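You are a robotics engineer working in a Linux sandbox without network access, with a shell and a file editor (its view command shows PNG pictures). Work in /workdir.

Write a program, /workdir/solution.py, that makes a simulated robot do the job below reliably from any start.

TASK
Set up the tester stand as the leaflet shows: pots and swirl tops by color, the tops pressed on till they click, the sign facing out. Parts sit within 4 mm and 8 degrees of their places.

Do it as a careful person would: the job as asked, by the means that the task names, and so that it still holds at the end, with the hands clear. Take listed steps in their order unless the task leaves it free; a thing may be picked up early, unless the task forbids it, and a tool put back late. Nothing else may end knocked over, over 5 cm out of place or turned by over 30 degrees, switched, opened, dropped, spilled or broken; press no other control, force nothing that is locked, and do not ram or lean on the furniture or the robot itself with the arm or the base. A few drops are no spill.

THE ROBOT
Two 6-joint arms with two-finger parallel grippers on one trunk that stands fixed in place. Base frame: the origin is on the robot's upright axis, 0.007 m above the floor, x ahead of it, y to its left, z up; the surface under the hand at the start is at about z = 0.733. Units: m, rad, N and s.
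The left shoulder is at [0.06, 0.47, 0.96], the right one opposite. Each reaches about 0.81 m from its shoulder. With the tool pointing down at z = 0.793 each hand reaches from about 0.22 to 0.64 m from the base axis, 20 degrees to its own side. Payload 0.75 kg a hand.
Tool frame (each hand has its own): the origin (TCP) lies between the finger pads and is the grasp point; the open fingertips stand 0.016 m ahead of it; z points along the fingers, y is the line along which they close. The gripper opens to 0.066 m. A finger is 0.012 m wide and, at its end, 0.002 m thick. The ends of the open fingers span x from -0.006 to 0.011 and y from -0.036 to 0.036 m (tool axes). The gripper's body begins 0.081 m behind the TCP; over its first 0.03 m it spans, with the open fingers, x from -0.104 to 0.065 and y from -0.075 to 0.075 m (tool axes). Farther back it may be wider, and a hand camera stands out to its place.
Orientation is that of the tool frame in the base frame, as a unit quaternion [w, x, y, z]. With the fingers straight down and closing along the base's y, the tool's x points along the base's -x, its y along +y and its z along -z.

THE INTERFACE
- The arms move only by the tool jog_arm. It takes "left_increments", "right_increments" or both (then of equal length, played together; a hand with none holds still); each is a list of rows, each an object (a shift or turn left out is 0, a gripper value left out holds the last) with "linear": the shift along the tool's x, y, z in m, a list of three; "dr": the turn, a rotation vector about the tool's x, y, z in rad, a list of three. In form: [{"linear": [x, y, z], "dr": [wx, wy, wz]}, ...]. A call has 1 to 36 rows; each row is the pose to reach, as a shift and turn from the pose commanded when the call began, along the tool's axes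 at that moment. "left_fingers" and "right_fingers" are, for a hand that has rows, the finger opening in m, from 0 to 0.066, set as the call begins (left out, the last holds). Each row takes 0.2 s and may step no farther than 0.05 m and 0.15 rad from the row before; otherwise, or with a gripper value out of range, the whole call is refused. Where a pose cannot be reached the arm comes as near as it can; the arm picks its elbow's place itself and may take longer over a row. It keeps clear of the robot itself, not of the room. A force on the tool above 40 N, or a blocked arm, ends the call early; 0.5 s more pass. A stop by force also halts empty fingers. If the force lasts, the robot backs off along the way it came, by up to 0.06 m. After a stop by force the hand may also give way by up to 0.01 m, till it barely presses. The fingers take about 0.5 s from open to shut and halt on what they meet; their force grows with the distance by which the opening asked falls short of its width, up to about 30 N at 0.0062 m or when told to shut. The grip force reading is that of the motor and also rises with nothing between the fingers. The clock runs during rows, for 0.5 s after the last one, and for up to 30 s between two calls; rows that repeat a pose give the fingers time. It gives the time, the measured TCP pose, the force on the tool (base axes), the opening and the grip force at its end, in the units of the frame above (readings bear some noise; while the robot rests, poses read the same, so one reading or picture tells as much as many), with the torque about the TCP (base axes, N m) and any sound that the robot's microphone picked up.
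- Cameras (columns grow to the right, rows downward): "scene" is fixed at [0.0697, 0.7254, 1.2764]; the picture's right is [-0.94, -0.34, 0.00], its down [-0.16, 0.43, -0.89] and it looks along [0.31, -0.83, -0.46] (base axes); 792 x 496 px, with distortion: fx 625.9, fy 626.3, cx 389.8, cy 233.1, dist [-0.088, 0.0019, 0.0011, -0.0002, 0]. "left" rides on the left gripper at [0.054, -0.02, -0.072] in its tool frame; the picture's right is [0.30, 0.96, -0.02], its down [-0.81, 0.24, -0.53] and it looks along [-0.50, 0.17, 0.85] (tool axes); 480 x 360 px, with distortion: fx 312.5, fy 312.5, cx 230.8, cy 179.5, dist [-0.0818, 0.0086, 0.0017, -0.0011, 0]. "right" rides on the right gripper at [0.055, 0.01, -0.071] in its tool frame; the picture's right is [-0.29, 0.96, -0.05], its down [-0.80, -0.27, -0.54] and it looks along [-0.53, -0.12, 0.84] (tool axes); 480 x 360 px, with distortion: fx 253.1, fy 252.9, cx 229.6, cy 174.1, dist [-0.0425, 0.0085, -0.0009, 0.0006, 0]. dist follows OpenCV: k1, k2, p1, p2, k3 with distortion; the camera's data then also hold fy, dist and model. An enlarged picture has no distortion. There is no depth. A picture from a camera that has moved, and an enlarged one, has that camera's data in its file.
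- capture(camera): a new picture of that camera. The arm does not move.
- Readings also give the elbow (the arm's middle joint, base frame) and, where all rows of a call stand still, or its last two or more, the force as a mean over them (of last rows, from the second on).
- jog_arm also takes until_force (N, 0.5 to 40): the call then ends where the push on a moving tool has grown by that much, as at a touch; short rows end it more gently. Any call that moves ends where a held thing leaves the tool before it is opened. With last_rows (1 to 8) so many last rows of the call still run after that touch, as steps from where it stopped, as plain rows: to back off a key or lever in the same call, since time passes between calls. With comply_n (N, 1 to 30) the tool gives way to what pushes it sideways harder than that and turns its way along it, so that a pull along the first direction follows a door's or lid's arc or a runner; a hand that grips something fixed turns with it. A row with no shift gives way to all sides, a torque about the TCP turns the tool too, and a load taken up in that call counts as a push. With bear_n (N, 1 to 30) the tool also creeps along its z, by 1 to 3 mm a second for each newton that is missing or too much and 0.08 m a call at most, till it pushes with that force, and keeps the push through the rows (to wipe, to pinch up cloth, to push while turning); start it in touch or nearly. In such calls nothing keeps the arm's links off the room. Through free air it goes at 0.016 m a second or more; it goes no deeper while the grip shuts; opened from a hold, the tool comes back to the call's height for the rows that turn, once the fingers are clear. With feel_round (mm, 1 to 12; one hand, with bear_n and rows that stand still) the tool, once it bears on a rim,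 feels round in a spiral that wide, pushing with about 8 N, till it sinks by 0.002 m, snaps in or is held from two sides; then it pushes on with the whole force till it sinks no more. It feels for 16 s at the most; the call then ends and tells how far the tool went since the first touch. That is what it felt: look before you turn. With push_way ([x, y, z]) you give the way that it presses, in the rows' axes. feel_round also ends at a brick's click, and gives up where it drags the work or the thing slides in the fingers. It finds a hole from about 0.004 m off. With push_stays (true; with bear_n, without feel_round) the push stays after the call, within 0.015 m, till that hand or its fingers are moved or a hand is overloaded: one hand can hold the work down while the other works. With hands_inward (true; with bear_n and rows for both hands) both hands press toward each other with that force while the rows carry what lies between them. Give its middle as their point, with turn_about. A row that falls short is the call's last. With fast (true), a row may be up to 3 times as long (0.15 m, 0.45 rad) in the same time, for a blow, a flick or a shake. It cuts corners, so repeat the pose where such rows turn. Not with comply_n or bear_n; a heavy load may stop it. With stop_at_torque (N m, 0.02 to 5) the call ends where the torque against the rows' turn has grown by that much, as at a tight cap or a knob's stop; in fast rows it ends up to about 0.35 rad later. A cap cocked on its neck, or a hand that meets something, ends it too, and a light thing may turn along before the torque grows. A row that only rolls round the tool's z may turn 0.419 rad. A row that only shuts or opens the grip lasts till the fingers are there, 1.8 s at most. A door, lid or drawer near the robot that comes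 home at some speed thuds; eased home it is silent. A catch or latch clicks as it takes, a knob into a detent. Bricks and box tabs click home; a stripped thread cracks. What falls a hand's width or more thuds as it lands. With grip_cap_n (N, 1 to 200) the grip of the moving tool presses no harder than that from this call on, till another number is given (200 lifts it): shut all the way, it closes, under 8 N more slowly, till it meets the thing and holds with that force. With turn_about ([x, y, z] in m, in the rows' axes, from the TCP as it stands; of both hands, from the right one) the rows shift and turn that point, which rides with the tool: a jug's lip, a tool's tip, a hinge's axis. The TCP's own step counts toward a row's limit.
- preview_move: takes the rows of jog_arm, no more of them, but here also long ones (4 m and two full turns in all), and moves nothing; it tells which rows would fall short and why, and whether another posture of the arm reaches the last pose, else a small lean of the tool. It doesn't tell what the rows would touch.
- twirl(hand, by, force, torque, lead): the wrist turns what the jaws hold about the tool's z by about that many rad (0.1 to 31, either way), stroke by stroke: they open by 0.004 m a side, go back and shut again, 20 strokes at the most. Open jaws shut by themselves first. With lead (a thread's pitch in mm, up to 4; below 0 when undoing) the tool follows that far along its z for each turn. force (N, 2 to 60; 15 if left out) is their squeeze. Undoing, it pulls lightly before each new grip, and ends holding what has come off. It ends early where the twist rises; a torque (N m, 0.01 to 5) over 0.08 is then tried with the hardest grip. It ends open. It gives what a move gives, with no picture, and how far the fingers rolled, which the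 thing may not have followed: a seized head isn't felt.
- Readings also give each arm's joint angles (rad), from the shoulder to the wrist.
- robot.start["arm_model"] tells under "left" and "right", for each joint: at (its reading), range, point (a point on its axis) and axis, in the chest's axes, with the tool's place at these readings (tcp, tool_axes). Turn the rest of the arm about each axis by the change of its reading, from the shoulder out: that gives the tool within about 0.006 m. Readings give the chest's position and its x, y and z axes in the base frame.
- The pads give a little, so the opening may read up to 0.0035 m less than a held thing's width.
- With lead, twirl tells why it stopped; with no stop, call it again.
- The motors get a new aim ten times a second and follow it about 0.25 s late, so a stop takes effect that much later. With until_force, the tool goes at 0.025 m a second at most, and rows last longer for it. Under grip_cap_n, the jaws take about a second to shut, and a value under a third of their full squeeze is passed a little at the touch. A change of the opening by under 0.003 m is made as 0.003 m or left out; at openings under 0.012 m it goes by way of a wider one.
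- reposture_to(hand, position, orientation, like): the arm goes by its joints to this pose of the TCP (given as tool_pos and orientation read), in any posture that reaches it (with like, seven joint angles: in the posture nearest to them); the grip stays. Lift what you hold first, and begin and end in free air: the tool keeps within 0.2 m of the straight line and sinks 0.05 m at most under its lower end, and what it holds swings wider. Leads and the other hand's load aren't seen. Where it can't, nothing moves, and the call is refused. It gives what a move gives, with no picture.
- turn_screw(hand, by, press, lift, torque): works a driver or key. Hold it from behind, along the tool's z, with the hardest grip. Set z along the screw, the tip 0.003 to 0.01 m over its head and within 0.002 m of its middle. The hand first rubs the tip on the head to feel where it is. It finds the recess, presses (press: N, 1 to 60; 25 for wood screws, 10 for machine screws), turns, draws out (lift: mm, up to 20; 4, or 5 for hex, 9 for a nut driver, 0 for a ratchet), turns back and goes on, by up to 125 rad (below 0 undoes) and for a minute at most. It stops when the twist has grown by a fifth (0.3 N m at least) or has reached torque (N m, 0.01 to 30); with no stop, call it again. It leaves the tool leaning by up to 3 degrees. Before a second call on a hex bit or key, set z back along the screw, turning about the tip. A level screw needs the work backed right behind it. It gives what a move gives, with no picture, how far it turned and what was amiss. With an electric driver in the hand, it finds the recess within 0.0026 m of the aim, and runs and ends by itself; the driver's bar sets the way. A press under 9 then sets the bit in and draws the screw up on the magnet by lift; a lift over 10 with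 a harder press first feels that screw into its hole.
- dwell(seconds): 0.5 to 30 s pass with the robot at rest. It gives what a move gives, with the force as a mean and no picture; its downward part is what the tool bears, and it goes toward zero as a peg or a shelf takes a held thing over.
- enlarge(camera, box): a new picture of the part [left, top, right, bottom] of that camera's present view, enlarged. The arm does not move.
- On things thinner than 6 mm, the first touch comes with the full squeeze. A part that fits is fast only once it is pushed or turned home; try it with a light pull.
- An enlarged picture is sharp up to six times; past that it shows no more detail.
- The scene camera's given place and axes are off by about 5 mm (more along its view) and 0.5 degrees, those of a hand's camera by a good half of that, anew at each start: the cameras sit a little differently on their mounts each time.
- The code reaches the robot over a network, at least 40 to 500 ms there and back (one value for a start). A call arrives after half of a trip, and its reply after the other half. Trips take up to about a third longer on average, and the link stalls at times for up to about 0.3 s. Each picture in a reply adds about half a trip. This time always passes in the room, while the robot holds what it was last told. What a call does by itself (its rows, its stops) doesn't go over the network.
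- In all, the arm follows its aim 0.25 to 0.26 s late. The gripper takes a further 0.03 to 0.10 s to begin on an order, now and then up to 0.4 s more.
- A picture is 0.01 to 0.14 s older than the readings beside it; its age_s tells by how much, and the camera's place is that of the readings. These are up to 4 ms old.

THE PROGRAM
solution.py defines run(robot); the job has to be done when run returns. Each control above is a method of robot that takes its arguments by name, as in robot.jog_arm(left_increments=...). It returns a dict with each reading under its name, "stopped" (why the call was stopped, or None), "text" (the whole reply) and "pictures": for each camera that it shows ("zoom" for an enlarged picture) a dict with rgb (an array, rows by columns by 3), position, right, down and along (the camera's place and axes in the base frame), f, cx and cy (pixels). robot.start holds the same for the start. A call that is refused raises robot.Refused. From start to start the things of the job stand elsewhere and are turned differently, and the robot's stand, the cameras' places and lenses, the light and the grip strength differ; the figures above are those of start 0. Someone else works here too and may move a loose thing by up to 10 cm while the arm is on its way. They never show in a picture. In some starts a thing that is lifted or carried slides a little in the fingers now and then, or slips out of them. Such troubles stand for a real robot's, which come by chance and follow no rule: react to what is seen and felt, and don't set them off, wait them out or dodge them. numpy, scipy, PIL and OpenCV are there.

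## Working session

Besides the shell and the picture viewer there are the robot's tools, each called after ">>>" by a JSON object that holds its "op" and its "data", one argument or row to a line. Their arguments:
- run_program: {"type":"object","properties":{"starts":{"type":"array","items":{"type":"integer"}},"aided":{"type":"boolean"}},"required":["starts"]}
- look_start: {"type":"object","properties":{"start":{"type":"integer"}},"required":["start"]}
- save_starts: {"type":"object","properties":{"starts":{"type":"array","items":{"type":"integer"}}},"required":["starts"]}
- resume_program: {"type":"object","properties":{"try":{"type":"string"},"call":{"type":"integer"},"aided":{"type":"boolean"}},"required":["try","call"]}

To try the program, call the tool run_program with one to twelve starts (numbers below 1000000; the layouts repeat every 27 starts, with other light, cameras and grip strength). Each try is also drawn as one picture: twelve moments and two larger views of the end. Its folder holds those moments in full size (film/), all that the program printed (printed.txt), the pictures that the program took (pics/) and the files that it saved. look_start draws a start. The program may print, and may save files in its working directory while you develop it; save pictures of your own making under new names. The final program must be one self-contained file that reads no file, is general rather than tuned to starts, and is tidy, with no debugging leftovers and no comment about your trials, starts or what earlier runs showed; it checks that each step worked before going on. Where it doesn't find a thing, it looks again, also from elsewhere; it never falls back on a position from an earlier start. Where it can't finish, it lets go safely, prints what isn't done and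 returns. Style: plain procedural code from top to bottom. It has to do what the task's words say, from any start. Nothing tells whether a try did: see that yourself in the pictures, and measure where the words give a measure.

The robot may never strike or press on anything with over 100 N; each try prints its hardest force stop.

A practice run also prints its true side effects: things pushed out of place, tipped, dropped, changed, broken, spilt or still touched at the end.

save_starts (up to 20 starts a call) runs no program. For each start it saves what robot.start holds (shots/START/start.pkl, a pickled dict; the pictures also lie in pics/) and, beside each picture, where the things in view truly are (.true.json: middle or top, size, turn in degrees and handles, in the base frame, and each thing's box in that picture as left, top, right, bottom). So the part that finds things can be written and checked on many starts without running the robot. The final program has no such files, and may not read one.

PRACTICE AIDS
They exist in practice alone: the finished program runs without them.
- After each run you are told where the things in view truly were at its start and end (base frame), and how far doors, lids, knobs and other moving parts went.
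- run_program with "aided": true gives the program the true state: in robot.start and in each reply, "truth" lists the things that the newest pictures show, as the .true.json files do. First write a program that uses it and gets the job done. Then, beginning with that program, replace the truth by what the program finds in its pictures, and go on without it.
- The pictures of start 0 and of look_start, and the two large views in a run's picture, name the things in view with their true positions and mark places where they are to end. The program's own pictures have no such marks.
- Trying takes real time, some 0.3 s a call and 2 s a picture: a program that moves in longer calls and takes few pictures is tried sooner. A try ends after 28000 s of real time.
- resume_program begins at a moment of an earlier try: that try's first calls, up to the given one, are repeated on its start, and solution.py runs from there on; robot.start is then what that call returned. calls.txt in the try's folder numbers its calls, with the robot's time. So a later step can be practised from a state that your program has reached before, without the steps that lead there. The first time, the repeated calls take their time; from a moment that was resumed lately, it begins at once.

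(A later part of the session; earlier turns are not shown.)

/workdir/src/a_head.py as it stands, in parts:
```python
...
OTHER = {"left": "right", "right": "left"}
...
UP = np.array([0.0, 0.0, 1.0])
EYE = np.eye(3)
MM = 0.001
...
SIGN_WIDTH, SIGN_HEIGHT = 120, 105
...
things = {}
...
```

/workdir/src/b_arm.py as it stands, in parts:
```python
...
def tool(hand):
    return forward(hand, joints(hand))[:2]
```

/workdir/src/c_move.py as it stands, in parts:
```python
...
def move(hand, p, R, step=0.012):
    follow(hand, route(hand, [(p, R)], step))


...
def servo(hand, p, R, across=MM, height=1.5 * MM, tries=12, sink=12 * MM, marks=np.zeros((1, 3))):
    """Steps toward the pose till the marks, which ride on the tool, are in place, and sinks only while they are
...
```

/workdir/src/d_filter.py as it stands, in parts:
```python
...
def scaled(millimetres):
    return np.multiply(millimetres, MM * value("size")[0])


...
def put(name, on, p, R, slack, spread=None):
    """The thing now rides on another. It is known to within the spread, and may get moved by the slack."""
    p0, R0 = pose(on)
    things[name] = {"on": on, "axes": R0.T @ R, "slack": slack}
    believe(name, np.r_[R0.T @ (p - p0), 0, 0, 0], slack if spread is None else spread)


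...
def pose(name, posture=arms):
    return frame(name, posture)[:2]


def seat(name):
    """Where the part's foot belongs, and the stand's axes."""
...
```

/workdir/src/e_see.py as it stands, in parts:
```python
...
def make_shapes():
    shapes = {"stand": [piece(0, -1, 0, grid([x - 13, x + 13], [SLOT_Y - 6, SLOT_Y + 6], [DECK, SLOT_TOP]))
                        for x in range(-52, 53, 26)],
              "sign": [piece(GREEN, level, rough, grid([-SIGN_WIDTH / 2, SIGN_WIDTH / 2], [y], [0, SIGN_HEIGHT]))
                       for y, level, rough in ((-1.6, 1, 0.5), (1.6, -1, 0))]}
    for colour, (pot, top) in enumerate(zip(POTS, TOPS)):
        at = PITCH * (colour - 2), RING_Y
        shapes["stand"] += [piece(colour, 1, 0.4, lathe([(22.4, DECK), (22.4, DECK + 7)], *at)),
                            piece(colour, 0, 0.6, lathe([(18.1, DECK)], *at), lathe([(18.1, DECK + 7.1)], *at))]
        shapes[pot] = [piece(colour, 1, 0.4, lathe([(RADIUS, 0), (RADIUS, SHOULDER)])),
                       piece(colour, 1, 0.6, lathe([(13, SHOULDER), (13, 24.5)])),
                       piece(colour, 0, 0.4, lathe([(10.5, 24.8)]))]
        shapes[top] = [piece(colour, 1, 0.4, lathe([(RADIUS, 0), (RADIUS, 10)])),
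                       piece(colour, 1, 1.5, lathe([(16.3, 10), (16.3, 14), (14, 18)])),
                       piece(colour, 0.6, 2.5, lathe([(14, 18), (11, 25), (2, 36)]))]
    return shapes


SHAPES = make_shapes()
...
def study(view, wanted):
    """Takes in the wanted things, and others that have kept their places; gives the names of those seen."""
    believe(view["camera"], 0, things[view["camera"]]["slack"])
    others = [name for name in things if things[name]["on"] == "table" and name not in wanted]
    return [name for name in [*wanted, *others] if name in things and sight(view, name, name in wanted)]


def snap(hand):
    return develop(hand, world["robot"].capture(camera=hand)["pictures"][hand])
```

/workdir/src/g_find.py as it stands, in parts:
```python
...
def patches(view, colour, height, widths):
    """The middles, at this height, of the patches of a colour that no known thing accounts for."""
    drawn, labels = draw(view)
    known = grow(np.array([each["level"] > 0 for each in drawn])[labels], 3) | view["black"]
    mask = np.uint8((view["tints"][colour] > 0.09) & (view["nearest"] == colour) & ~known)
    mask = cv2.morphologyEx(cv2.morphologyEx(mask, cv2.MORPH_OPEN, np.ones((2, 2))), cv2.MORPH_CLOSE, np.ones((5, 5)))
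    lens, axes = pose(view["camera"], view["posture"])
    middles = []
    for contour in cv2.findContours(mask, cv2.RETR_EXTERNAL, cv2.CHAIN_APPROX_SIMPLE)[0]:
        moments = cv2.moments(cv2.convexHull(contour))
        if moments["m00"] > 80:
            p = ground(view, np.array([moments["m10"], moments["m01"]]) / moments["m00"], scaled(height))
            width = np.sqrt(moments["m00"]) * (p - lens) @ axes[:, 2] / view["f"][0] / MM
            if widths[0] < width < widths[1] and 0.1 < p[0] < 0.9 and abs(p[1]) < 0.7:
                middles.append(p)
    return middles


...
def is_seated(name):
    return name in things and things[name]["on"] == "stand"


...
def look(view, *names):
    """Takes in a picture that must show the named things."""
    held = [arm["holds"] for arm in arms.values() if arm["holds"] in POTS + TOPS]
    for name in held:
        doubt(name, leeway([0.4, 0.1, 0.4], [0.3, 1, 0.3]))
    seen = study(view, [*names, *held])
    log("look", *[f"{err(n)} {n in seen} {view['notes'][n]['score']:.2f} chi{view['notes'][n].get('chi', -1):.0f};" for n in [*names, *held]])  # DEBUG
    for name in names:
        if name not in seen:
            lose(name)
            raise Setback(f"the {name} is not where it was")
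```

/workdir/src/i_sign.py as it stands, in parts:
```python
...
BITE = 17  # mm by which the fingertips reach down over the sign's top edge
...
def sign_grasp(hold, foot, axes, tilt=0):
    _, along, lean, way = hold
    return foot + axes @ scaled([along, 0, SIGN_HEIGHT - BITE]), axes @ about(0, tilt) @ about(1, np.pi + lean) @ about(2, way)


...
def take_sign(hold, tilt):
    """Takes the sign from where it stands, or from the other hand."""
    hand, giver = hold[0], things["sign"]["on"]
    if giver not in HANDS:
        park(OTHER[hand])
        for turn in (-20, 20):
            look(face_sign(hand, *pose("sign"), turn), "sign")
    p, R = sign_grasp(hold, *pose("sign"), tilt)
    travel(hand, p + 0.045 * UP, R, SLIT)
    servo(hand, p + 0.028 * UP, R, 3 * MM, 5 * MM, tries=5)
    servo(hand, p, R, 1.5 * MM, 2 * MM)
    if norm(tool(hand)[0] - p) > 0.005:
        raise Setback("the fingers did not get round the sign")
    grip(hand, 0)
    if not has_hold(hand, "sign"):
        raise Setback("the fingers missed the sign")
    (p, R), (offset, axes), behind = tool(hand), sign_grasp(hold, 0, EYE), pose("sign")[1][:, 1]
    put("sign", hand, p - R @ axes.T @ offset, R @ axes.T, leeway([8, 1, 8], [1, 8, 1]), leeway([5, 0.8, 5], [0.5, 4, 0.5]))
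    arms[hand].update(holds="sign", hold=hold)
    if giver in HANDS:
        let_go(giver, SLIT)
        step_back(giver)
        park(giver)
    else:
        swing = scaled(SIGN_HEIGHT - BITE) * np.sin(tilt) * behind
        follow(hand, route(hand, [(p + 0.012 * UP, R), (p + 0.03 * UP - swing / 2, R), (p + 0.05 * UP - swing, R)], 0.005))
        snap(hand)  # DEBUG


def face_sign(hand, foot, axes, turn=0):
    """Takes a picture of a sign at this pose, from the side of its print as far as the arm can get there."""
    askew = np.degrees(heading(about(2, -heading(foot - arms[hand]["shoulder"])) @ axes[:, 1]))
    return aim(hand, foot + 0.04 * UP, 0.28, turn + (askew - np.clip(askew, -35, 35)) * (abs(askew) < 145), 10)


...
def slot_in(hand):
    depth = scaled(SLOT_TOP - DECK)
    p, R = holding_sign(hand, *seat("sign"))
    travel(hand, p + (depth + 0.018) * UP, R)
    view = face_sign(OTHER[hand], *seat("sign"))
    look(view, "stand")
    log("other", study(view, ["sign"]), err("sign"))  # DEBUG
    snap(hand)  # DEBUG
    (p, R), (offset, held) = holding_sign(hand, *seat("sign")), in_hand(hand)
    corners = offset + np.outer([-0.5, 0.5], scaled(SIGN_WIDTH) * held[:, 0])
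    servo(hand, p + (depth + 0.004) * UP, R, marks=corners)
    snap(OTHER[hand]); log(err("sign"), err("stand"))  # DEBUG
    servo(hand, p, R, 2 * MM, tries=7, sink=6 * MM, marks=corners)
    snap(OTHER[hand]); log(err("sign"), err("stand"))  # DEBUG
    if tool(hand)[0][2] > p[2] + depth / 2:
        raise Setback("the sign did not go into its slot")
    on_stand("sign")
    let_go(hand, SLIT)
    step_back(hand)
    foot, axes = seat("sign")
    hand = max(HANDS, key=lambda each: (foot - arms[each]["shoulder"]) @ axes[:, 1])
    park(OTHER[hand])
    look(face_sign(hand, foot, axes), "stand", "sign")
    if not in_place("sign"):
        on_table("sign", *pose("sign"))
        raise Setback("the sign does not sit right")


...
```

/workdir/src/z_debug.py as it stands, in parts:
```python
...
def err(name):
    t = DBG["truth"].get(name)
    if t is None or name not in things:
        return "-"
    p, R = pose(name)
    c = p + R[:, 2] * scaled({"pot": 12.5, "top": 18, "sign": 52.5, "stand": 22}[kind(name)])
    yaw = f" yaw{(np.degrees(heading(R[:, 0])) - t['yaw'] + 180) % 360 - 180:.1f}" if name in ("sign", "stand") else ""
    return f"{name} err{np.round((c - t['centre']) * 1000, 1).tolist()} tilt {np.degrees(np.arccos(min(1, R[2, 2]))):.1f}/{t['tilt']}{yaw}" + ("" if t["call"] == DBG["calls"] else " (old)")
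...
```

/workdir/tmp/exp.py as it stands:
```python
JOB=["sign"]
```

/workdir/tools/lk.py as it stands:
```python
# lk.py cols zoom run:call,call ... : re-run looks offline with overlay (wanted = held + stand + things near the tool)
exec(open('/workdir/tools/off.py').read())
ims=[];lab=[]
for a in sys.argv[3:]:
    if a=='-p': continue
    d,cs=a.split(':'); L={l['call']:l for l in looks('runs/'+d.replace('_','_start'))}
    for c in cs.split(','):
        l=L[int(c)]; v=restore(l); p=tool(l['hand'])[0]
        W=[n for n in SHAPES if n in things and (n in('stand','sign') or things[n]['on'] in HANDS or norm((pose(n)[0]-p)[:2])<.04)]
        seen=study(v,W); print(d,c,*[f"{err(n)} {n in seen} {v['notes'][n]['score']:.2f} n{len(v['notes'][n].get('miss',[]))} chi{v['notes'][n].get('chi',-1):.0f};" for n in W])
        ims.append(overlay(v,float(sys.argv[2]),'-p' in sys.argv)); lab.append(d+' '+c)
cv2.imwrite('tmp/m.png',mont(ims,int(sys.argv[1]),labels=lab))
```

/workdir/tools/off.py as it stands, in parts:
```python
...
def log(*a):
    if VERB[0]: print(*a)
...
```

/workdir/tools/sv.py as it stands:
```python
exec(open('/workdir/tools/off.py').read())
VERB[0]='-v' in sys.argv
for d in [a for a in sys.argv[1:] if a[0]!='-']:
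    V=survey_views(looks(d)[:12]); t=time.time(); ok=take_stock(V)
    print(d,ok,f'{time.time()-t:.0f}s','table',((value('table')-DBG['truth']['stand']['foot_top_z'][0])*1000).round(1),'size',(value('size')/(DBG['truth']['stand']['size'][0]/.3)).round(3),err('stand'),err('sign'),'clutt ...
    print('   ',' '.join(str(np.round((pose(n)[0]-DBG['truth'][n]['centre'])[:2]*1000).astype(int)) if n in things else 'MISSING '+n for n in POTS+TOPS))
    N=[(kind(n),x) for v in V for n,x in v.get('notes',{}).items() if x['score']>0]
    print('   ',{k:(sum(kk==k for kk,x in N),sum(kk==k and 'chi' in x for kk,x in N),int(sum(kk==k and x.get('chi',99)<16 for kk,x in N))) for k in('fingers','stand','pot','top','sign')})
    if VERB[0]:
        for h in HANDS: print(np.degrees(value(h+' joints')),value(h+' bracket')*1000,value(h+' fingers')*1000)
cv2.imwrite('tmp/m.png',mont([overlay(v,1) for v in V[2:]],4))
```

View /workdir/tmp/m.png

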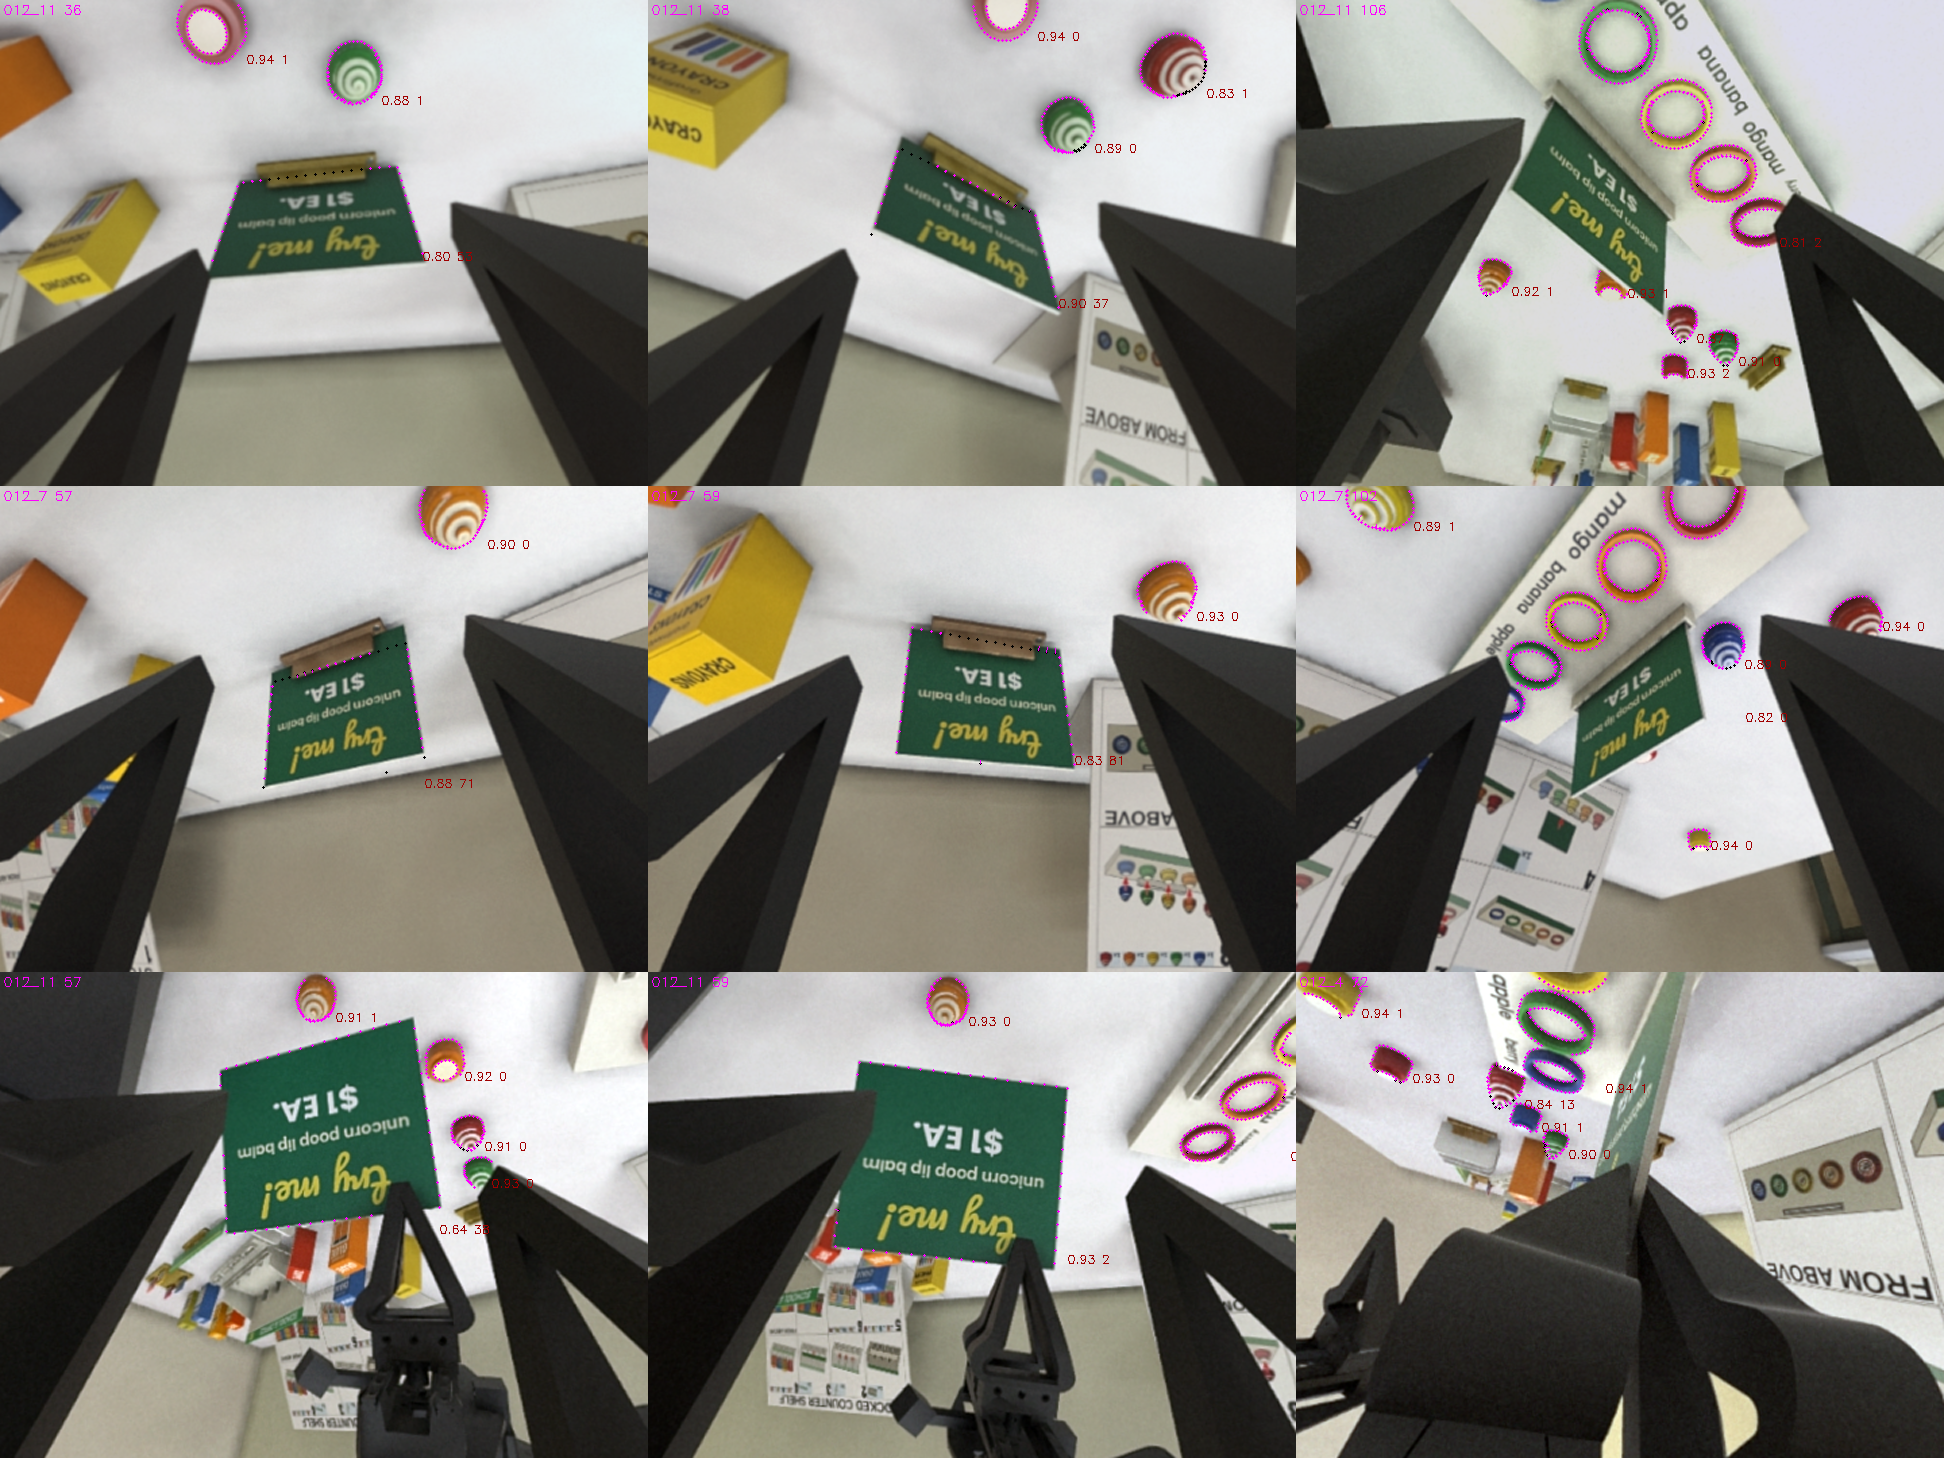

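```bash
cd /workdir && python3 - <<'E'
p='src/e_see.py'; s=open(p).read()
s=s.replace("(1.6, -1, 0))]}","(1.6, 0, 0))]}")
s=s.replace('''np.ones((5, 5)))
    return {"camera"''','''np.ones((5, 5)))
    black = cv2.morphologyEx(black, cv2.MORPH_CLOSE, np.ones((45, 45))) & (high < 0.55) & (chroma < 0.09)  # with its sheen
    return {"camera"''')
s=s.replace('''others = [name for name in things if things[name]["on"] == "table" and name not in wanted]''',
'''others = [name for name in SHAPES if name not in wanted and not is_seated(name)]''')
open(p,'w').write(s)
p='src/i_sign.py'; s=open(p).read()
s=s.replace("scaled([along, 0, SIGN_HEIGHT - BITE])","scaled([along, 5 * tilt, SIGN_HEIGHT - BITE])")
old=s[s.index("        swing = scaled"):s.index("        snap(hand)  # DEBUG\n\n\ndef face")]
s=s.replace(old,'''        for height in (0, 5, 10, 15, 20, 28):
            servo(hand, p + height * MM * UP, R, 2 * MM, 2.5 * MM, tries=4)
        move(hand, p + 0.05 * UP - 0.08 * tilt * behind, R)
''')
s=s.replace('''    (p, R), (offset, axes), behind = tool(hand), sign_grasp(hold, 0, EYE), pose("sign")[1][:, 1]
    put("sign", hand, p - R @ axes.T @ offset, R @ axes.T,''','''    (offset, turn), behind = sign_grasp(hold, 0, EYE), pose("sign")[1][:, 1]
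    axes = tool(hand)[1] @ turn.T
    put("sign", hand, tool(hand)[0] - axes @ offset, axes,''')
s=s.replace('''    view = face_sign(OTHER[hand], *seat("sign"))
    look(view, "stand")
    log("other", study(view, ["sign"]), err("sign"))  # DEBUG
    snap(hand)  # DEBUG
''','''    look(face_sign(OTHER[hand], *seat("sign")), "stand")
    log(err("sign"))  # DEBUG
    look(snap(hand))
''')
open(p,'w').write(s)
p='src/g_find.py'; s=open(p).read()
s=s.replace('''for n in [*names, *held]])  # DEBUG''','''for n in [*names, *held]], [n for n in ("stand", "sign") if n in seen and n not in names])  # DEBUG''')
open(p,'w').write(s)
E
tools/build.sh tmp/exp.py; python3 tools/lk.py 3 1.35 012_11:36,38,106 012_7:57,59,102 011_0:317,326 012_4:72 | cut -c1-180; python3 tools/sv.py runs/009_start11 runs/009_start7 | cut -c1-250
```

```text
1429 solution.py
012_11 36 stand err[-7.9, 3.3, -2.7] tilt 0.0/0 yaw0.8 False 0.00 n0 chi-1; sign err[-4.3, 3.4, -4.5] tilt 0.3/0 yaw0.2 True 0.82 n61 chi74; green top err[-6.1, 3.1, -3.0] tilt 0.0
012_11 38 stand err[-7.9, 3.3, -2.7] tilt 0.0/0 yaw0.8 False 0.00 n0 chi-1; sign err[-4.6, 3.8, -4.4] tilt 0.1/0 yaw-0.1 True 0.85 n63 chi3; red pot err[-5.1, 2.6, -2.9] tilt 0.0/0
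012_11 106 stand err[-8.1, 3.4, -2.5] tilt 0.0/0 yaw0.8 True 0.81 n374 chi2; sign err[-8.5, 3.2, -2.8] tilt 0.3/0 yaw-0.3 True 0.82 n36 chi0;
012_7 57 stand err[1.3, 0.4, -0.5] tilt 0.0/0 yaw0.2 False 0.00 n0 chi-1; sign err[1.1, 0.5, -1.1] tilt 2.5/4 yaw0.2 True 0.85 n64 chi7;
012_7 59 stand err[1.3, 0.4, -0.5] tilt 0.0/0 yaw0.2 False 0.00 n0 chi-1; sign err[1.2, 1.1, -0.9] tilt 2.2/4 yaw-1.0 True 0.85 n64 chi120;
012_7 102 stand err[1.5, 0.5, -0.9] tilt 0.0/0 yaw0.2 True 0.82 n359 chi0; sign err[1.1, 1.3, 0.0] tilt 1.9/3 yaw0.3 True 0.87 n39 chi13;
011_0 317 stand err[-1.3, -1.4, -0.6] tilt 0.0/0 yaw-0.1 False 0.43 n0 chi-1; sign err[-1.6, -2.6, -0.9] tilt 0.7/0 yaw-0.1 False 0.00 n0 chi-1; blue pot err[-1.5, -1.1, 0.1] tilt 
011_0 326 stand err[-0.9, -1.6, -0.6] tilt 0.0/0 yaw-0.3 False 0.41 n0 chi-1; sign err[-1.6, -2.7, -0.8] tilt 0.7/0 yaw-0.1 False 0.00 n0 chi-1; blue pot err[-1.4, -1.2, 0.1] tilt 
012_4 72 stand err[5.5, 6.0, -0.1] tilt 0.0/0 yaw0.9 True 0.94 n154 chi1; sign err[5.8, 7.5, -0.1] tilt 1.1/1 yaw0.6 True 0.91 n26 chi2;
runs/009_start11 True 11s table [-2.9] size [1.001] stand err[-7.8, 3.5, -3.3] tilt 0.0/0 yaw0.8 sign err[-4.7, 3.3, -4.7] tilt 0.3/0 yaw0.2 clutter 841
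    [-5  2] [-7  2] [-9  4] [-9  3] [-10   4] [-6  3] [-6  1] [-9  4] [-6  3] [-10   5]
    {'fingers': (14, 14, 14), 'stand': (12, 11, 11), 'pot': (37, 36, 36), 'top': (34, 31, 31), 'sign': (7, 6, 4)}
runs/009_start7 True 10s table [0.] size [0.998] stand err[1.1, 0.5, -0.3] tilt 0.0/0 yaw0.2 sign err[1.6, 0.3, -1.5] tilt 0.4/0 yaw0.7 clutter 1789
    [1 0] [1 1] [1 1] [1 1] [1 1] [0 1] [0 1] [1 1] [1 1] [1 0]
    {'fingers': (14, 14, 14), 'stand': (11, 11, 11), 'pot': (30, 28, 28), 'top': (39, 37, 37), 'sign': (6, 6, 5)}
```

>>> {"op": "run_program", "data": {
  "starts": [12,11,7],
  "aided": true
}}

```text
start 12: the program ran to its end; ended at 167 s after 89 calls; force stops 1, the hardest at 57 N; side effects: none; picture: runs/013_start12/film.png
truly, at the start (base frame, m): tester stand middle [0.447, 0.029, 0.754], turned 35.0 degrees; red tester pot middle [0.575, -0.288, 0.744], turned -172.0 degrees; orange tester pot middle [0.397, 0.205, 0.744], turned 120.0 degrees; yellow tester pot middle [0.497, -0.38, 0.744], turned 44.0 degrees; green tester pot middle [0.648, 0.107, 0.744], turned 16.0 degrees; blue tester pot middle [0.295, -0.2, 0.744], turned -14.0 degrees; tester sign middle [0.73, -0.256, 0.79], turned -75.0 degrees; red swirl top middle [0.501, 0.223, 0.75], turned 108.0 degrees; orange swirl top middle [0.462, -0.327, 0.75], turned 145.0 degrees; yellow swirl top middle [0.239, 0.174, 0.75], turned -140.0 degrees; green swirl top middle [0.313, 0.155, 0.75], turned -23.0 degrees; blue swirl top middle [0.5, -0.233, 0.75], turned -91.0 degrees; shelf divider middle [0.568, -0.508, 0.762], turned -75.0 degrees; glue stick pack middle [0.657, -0.447, 0.774], turned -109.0 degrees; shelf divider middle [0.572, -0.54, 0.762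], turned -74.0 degrees; shelf divider middle [0.597, -0.569, 0.762], turned -66.0 degrees
truly, at the end (base frame, m): tester stand middle [0.447, 0.029, 0.754], turned 35.0 degrees; red tester pot middle [0.575, -0.288, 0.744], turned -172.0 degrees; orange tester pot middle [0.397, 0.205, 0.744], turned 120.0 degrees; yellow tester pot middle [0.497, -0.38, 0.744], turned 44.0 degrees; green tester pot middle [0.648, 0.107, 0.744], turned 16.0 degrees; blue tester pot middle [0.295, -0.2, 0.744], turned -14.0 degrees; tester sign middle [0.421, 0.067, 0.81], turned 35.0 degrees; red swirl top middle [0.501, 0.223, 0.75], turned 108.0 degrees; orange swirl top middle [0.462, -0.327, 0.75], turned 145.0 degrees; yellow swirl top middle [0.239, 0.174, 0.75], turned -140.0 degrees; green swirl top middle [0.313, 0.155, 0.75], turned -23.0 degrees; blue swirl top middle [0.5, -0.233, 0.75], turned -91.0 degrees; shelf divider middle [0.568, -0.508, 0.762], turned -75.0 degrees; shelf divider middle [0.572, -0.54, 0.762], turned -74.0 degrees; shelf divider middle [0.597, -0.569, 0.762], turned -66.0 degrees; glue stick pack middle [0.657, -0.447, 0.774], turned -109.0 degrees
sign: the right arm was stopped: stopped in row 2 (right hand): the arm was blocked; the commanded pose is now the measured one
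sign: the right arm was stopped: stopped in row 3 (right hand): the force on the tool passed its limit at 57 N (the readings are from after the stop); the commanded pose is now the measured one

start 11: the program ran to its end; ended at 240 s after 117 calls; force stops 0; side effects: none; picture: runs/013_start11/film.png
truly, at the start (base frame, m): tester stand middle [0.465, 0.084, 0.758], turned 136.0 degrees; red tester pot middle [0.554, -0.308, 0.748], turned 21.0 degrees; orange tester pot middle [0.446, -0.135, 0.748], turned 0.0 degrees; yellow tester pot middle [0.627, 0.338, 0.748], turned -78.0 degrees; green tester pot middle [0.544, 0.23, 0.748], turned -60.0 degrees; blue tester pot middle [0.521, 0.354, 0.748], turned 39.0 degrees; tester sign middle [0.671, -0.273, 0.797], turned -97.0 degrees; red swirl top middle [0.538, -0.189, 0.754], turned 100.0 degrees; orange swirl top middle [0.304, -0.156, 0.754], turned 95.0 degrees; yellow swirl top middle [0.56, 0.302, 0.754], turned -106.0 degrees; green swirl top middle [0.602, -0.229, 0.754], turned -146.0 degrees; blue swirl top middle [0.708, 0.41, 0.754], turned -88.0 degrees; shelf divider middle [0.427, -0.444, 0.766], turned -97.0 degrees
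truly, at the end (base frame, m): tester stand middle [0.465, 0.084, 0.758], turned 136.0 degrees; red tester pot middle [0.554, -0.308, 0.748], turned 21.0 degrees; orange tester pot middle [0.446, -0.135, 0.748], turned 0.0 degrees; yellow tester pot middle [0.627, 0.338, 0.748], turned -78.0 degrees; green tester pot middle [0.544, 0.23, 0.748], turned -60.0 degrees; blue tester pot middle [0.521, 0.354, 0.748], turned 39.0 degrees; tester sign middle [0.436, 0.052, 0.819], turned 136.0 degrees; red swirl top middle [0.538, -0.189, 0.754], turned 100.0 degrees; orange swirl top middle [0.304, -0.156, 0.754], turned 95.0 degrees; yellow swirl top middle [0.56, 0.302, 0.754], turned -106.0 degrees; green swirl top middle [0.602, -0.229, 0.754], turned -146.0 degrees; blue swirl top middle [0.708, 0.41, 0.754], turned -88.0 degrees; shelf divider middle [0.427, -0.444, 0.766], turned -97.0 degrees; shelf divider middle [0.421, -0.487, 0.766], turned -97.0 degrees; shelf divider middle [0.415, -0.53, 0.766], turned -97.0 degrees; glue stick pack middle [0.548, -0.449, 0.781], turned -95.0 degrees

start 7: the program ran to its end; ended at 240 s after 138 calls; force stops 4, the hardest at 56 N; side effects: none; picture: runs/013_start7/film.png
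truly, at the start (base frame, m): tester stand middle [0.507, -0.071, 0.769], turned 7.0 degrees; red tester pot middle [0.572, 0.084, 0.759], turned -123.0 degrees; orange tester pot middle [0.353, 0.175, 0.759], turned 134.0 degrees; yellow tester pot middle [0.64, 0.326, 0.759], turned 115.0 degrees; green tester pot middle [0.445, -0.293, 0.759], turned 50.0 degrees; blue tester pot middle [0.489, -0.409, 0.759], turned -96.0 degrees; tester sign middle [0.739, -0.336, 0.805], turned -82.0 degrees; red swirl top middle [0.347, 0.062, 0.765], turned 83.0 degrees; orange swirl top middle [0.657, -0.24, 0.765], turned -162.0 degrees; yellow swirl top middle [0.556, -0.211, 0.765], turned 49.0 degrees; green swirl top middle [0.5, -0.279, 0.765], turned 74.0 degrees; blue swirl top middle [0.438, 0.02, 0.765], turned 11.0 degrees; glue stick pack middle [0.623, -0.51, 0.793], turned -83.0 degrees
truly, at the end (base frame, m): tester stand middle [0.507, -0.071, 0.769], turned 7.0 degrees; red tester pot middle [0.572, 0.084, 0.759], turned -123.0 degrees; orange tester pot middle [0.353, 0.175, 0.759], turned 134.0 degrees; yellow tester pot middle [0.64, 0.326, 0.759], turned 115.0 degrees; green tester pot middle [0.445, -0.293, 0.759], turned 50.0 degrees; blue tester pot middle [0.489, -0.409, 0.759], turned -96.0 degrees; tester sign middle [0.502, -0.03, 0.824], turned 7.0 degrees; red swirl top middle [0.347, 0.062, 0.765], turned 83.0 degrees; orange swirl top middle [0.657, -0.24, 0.765], turned -162.0 degrees; yellow swirl top middle [0.556, -0.211, 0.765], turned 49.0 degrees; green swirl top middle [0.5, -0.279, 0.765], turned 74.0 degrees; blue swirl top middle [0.438, 0.02, 0.765], turned 11.0 degrees; shelf divider middle [0.551, -0.571, 0.776], turned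 -82.0 degrees; shelf divider middle [0.556, -0.61, 0.776], turned -82.0 degrees; glue stick pack middle [0.623, -0.51, 0.793], turned -83.0 degrees; shelf divider middle [0.568, -0.659, 0.776], turned -83.0 degrees
sign: the right arm was stopped: stopped in row 6 (right hand): the force on the tool passed its limit at 40 N (the readings are from after the stop); the commanded pose is now the measured one
sign: the right arm was stopped: stopped in row 2 (right hand): the arm was blocked; the commanded pose is now the measured one
sign: the right arm was stopped: stopped in row 3 (right hand): the force on the tool passed its limit at 50 N (the readings are from after the stop); the commanded pose is now the measured one
sign: the right arm was stopped: stopped in row 3 (right hand): the force on the tool passed its limit at 56 N (the readings are from after the stop); the commanded pose is now the measured one
sign: the right arm was stopped: stopped in row 4 (right hand): the force on the tool passed its limit at 49 N (the readings are from after the stop); the commanded pose is now the measured one
```

```bash
cd /workdir && for s in 12 11 7; do echo == $s; sed -n '/stock/,$p' runs/013_start$s/out.txt | grep -v EVENT | cut -c1-150 | head -30; done
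```

```text
== 12
[51 #28] stock [0.73] [0.999] stand err[-2.2, 1.0, -1.7] tilt 0.0/0 yaw0.3 sign err[0.1, 0.9, -2.5] tilt 0.6/1 yaw0.3 []
[51 #28] plan sign 40 [('right', -42, -18, 0)] take 10.8 rest 0.6
[66 #30] look sign err[-0.0, 0.9, -2.6] tilt 0.7/1 yaw0.2 True 0.86 chi1; []
[69 #32] look sign err[0.0, 0.9, -2.6] tilt 0.7/1 yaw0.1 True 0.84 chi1; []
[75 #33] servo ok 0 [ 2.2  1.4 -0.9] turn [ 0.6 -1.2  0.1] F [-3.2 -1.9  0.9]
[79 #36] servo ok 3 [ 0.2 -0.3  1.5] turn [ 0.2 -1.2  0.2] F [-5.8 -3.2 -0.8]
[81 #37] servo ok 0 [1.6 0.4 0.5] turn [ 1.  -1.5  0.1] F [-9.  -2.9  6.5]
[85 #41] servo FAILED 4 [2.8 0.9 5.1] turn [ 0.9 -1.5  0.1] F [-10.5  -2.8   3. ]
[89 #45] servo FAILED 4 [2.4 0.8 9.7] turn [ 0.5 -1.3  0. ] F [ 3.3  3.8 -3.5]
[94 #49] servo FAILED 4 [ 3.3  1.4 12.2] turn [ 0.4 -1.7  0.4] F [ -9.6  -3.9 -11.7]
[99 #53] servo FAILED 4 [ 2.2  0.8 12.4] turn [-0.1 -1.6  0.3] F [  2.5   3.  -11.7]
[100 #54] SETBACK sign the right arm was stopped: stopped in row 2 (right hand): the arm was blocked; the commanded pose is now the measured one
[105 #57] plan sign 0 [('right', -42, -18, 0)] take 0.0 rest 0.6
[106 #58] SETBACK sign the right arm was stopped: stopped in row 3 (right hand): the force on the tool passed its limit at 57 N (the readings are from
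[110 #61] plan sign 0 [('right', -42, -18, 0)] take 0.0 rest 0.6
[119 #64] look sign err[-1.0, -0.5, -2.8] tilt 35.0/35 yaw0.2 True 0.84 chi8; ['stand']
[122 #66] look sign err[-0.9, -0.2, -2.9] tilt 34.8/35 yaw0.2 True 0.93 chi1; ['stand']
[138 #70] look stand err[-2.2, 1.1, -1.9] tilt 0.0/0 yaw0.3 True 0.92 chi0; []
[138 #70] sign err[-1.3, 2.0, -2.6] tilt 1.0/1 yaw-0.1
[138 #71] look ['stand']
[146 #77] servo ok 6 [-0.   0.3  0.7] turn [ 0.1 -0.1 -0.1] F [ 3.   6.7 -1.7]
[146 #78] sign err[-1.9, 1.0, -3.1] tilt 0.1/1 yaw0.4 stand err[-2.2, 1.1, -1.8] tilt 0.0/0 yaw0.3
[150 #81] servo ok 3 [0.2 1.  1. ] turn [ 0.7 -0.4 -0. ] F [0.  0.3 2.4]
[150 #82] sign err[-1.8, 0.8, -3.4] tilt 0.8/1 yaw0.3 stand err[-2.2, 1.1, -1.8] tilt 0.0/0 yaw0.3
[162 #88] look stand err[-2.3, 1.1, -1.8] tilt 0.0/0 yaw0.3 True 0.83 chi1; sign err[-2.3, 0.7, -1.3] tilt 2.1/3 yaw0.5 True 0.91 chi12; []
== 11
[52 #28] stock [0.731] [1.074] stand err[-7.8, 3.4, -3.3] tilt 0.0/0 yaw0.8 sign err[-4.8, 3.5, -4.2] tilt 0.5/0 yaw0.1 []
[52 #28] plan sign 16 [('right', -42, 18, 3), ('left', 42, 65, 3)] take 2.6 rest 12.5
[70 #30] look sign err[-4.5, 3.6, -4.4] tilt 0.4/0 yaw0.1 True 0.86 chi1; []
[73 #32] look sign err[-4.6, 3.7, -4.4] tilt 0.3/0 yaw0.0 True 0.88 chi2; []
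[77 #33] servo ok 0 [ 2.5  1.6 -2.5] turn [ 0.6 -1.3  0.1] F [-7.4 -2.4  1.3]
[84 #39] servo ok 6 [-0.1  0.3  1.8] turn [ 0.5 -0.9 -0.2] F [ 8.6  3.3 -1.1]
[91 #44] servo FAILED 4 [ 4.1 -1.6  2.3] turn [ 0.1 -1.   0.1] F [-8.7 -0.7  5.3]
[95 #48] servo FAILED 4 [ 2.6 -2.3  5.4] turn [ 0.1 -0.5 -0.1] F [-3.2  2.1 -3.6]
[100 #52] servo FAILED 4 [ 1.8 -1.8  3.3] turn [-0.  -0.3 -0.1] F [-2.6  2.8 -4.9]
[105 #56] servo FAILED 4 [  0.3  -0.2 -11.1] turn [-0.2  0.4 -0.3] F [ 1.3 -0.7  1.5]
[112 #60] servo FAILED 4 [ -0.8   0.3 -10.9] turn [-0.1  0.2 -0.1] F [ 8.2  2.1 -0.6]
[118 #64] servo FAILED 4 [-1.1  0.6 -3.6] turn [-0.1  0.3 -0.1] F [ 8.   2.8 -0.8]
[129 #69] look sign err[-5.9, 1.0, -3.5] tilt 35.6/36 yaw0.3 True 0.90 chi2; ['stand']
[131 #71] look sign err[-5.7, 0.8, -3.7] tilt 35.6/36 yaw0.3 True 0.92 chi1; ['stand']
[154 #78] servo ok 4 [-0.1 -0.1  2.4] turn [-1.  -0.4  0.3] F [ 2.9 -3.2 -0.8]
[159 #82] servo ok 4 [ 1.4  0.1 -0.2] turn [-1.2 -0.4  0.8] F [-0.2  0.7  1.4]
[185 #91] look sign err[-7.9, 3.2, -3.1] tilt 66.2/66 yaw0.2 True 0.92 chi2; ['stand']
[188 #93] look sign err[-7.8, 3.2, -3.3] tilt 66.1/66 yaw0.2 True 0.92 chi2; ['stand']
[207 #98] look stand err[-8.1, 3.5, -2.8] tilt 0.0/0 yaw0.8 True 0.92 chi2; []
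[207 #98] sign err[-8.9, 1.5, -2.6] tilt 1.1/1 yaw0.7
[207 #99] look ['stand']
[215 #105] servo ok 6 [0.2 0.8 0.1] turn [-0.1  0.2  0.2] F [-0.4  1.   0.4]
[215 #106] sign err[-8.2, 2.0, -2.8] tilt 0.3/0 yaw0.6 stand err[-8.3, 3.6, -2.7] tilt 0.0/0 yaw0.8
[219 #109] servo ok 3 [ 0.4  0.4 -0.8] turn [-0.5 -0.6 -0.3] F [-1.1  2.6  1.4]
[219 #110] sign err[-8.6, 2.0, -2.2] tilt 0.8/0 yaw0.1 stand err[-8.3, 3.6, -2.7] tilt 0.0/0 yaw0.8
[234 #116] look stand err[-8.2, 3.6, -2.7] tilt 0.0/0 yaw0.8 True 0.75 chi2; sign err[-8.4, 4.0, -3.3] tilt 2.3/3 yaw0.6 True 0.83 chi14; []
== 7
[50 #28] stock [0.747] [0.988] stand err[1.1, 0.1, -0.5] tilt 0.0/0 yaw0.2 sign err[1.4, -0.2, -1.7] tilt 0.5/0 yaw0.7 []
[50 #28] plan sign 32 [('right', 0, -18, 0)] take 8.1 rest 1.6
[66 #30] look sign err[1.6, -0.2, -1.7] tilt 0.4/0 yaw0.6 True 0.86 chi1; []
[69 #32] look sign err[1.7, -0.0, -1.7] tilt 0.3/0 yaw0.5 True 0.87 chi2; []
[76 #33] servo ok 0 [ 1.9  1.5 -1.7] turn [ 0.1 -1.2  0.1] F [-6.8 -4.1 -1.3]
[84 #40] servo ok 7 [-0.6  0.2 -0.5] turn [ 0.1 -0.7  0.2] F [ 4.5  1.8 -2. ]
[86 #41] servo ok 0 [ 0.8  0.4 -0.7] turn [ 0.5 -1.1 -0.1] F [2.7 1.7 1.1]
[90 #45] servo FAILED 4 [ 2.2 -0.6  3. ] turn [ 0.4 -1.3  0. ] F [-0.1  1.4 -2. ]
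[95 #49] servo FAILED 4 [ 1.5 -0.6  3.6] turn [ 0.3 -0.6 -0. ] F [-10.3  -3.    4.2]
[100 #53] servo FAILED 4 [ 1.  -1.5  3.3] turn [-0.1 -0.6  0. ] F [-3.5  1.  -5.2]
[104 #57] servo FAILED 4 [ 1.3 -0.9  7.2] turn [ 0.3 -0.6 -0. ] F [ 2.6  3.6 -5.2]
[108 #60] servo FAILED 3 [ 0.2  0.1 10.6] turn [ 0.3 -0.5 -0.2] F [21.9  8.9 -6.8]
[110 #61] SETBACK sign the right arm was stopped: stopped in row 6 (right hand): the force on the tool passed its limit at 40 N (the readings are from
[123 #69] guesses sign [(0.86, [0.74, -0.33], 1), (0.84, [0.75, -0.33], 1)]
[123 #69] found sign err[1.3, 0.4, -0.4] tilt 1.6/4 yaw0.3
[123 #69] plan sign 40 [('right', 0, -18, 3)] take 9.5 rest 1.9
[127 #71] look sign err[1.4, 0.4, -0.7] tilt 2.1/4 yaw0.4 True 0.87 chi3; []
[130 #73] look sign err[1.5, 0.5, -0.8] tilt 2.4/4 yaw0.3 True 0.88 chi3; []
[141 #79] servo FAILED 5 [1.2 1.1 5.5] turn [ 0.3 -1.   0.3] F [ 0.8  0.7 -2.7]
[144 #81] servo ok 2 [-0.2 -1.4  1.3] turn [-0.  -1.  -0.3] F [-2.  -0.4  0.4]
[146 #82] servo ok 0 [ 0.9 -0.1  2.2] turn [ 0.7 -1.1 -0.3] F [-10.6  -2.2   8.5]
[150 #86] servo FAILED 4 [ 3.7 -0.2  5.8] turn [ 0.5 -1.5  0. ] F [-5.3  0.1 -3.1]
[154 #90] servo FAILED 4 [ 2.5 -0.9 10.1] turn [ 0.3 -1.1 -0.2] F [ 0.1  3.  -7.4]
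[159 #94] servo FAILED 4 [ 2.6 -0.2 13.7] turn [ 0.2 -1.4 -0.1] F [ 5.1  4.5 -9. ]
[160 #95] SETBACK sign the right arm was stopped: stopped in row 2 (right hand): the arm was blocked; the commanded pose is now the measured one
[164 #98] plan sign 0 [('right', 0, -18, 3)] take 0.0 rest 1.9
[166 #99] SETBACK sign the right arm was stopped: stopped in row 3 (right hand): the force on the tool passed its limit at 50 N (the readings are from
[170 #102] plan sign 0 [('right', 0, -18, 3)] take 0.0 rest 1.9
[172 #103] SETBACK sign the right arm was stopped: stopped in row 3 (right hand): the force on the tool passed its limit at 56 N (the readings are fro
[176 #106] plan sign 0 [('right', 0, -18, 3)] take 0.0 rest 1.9
```

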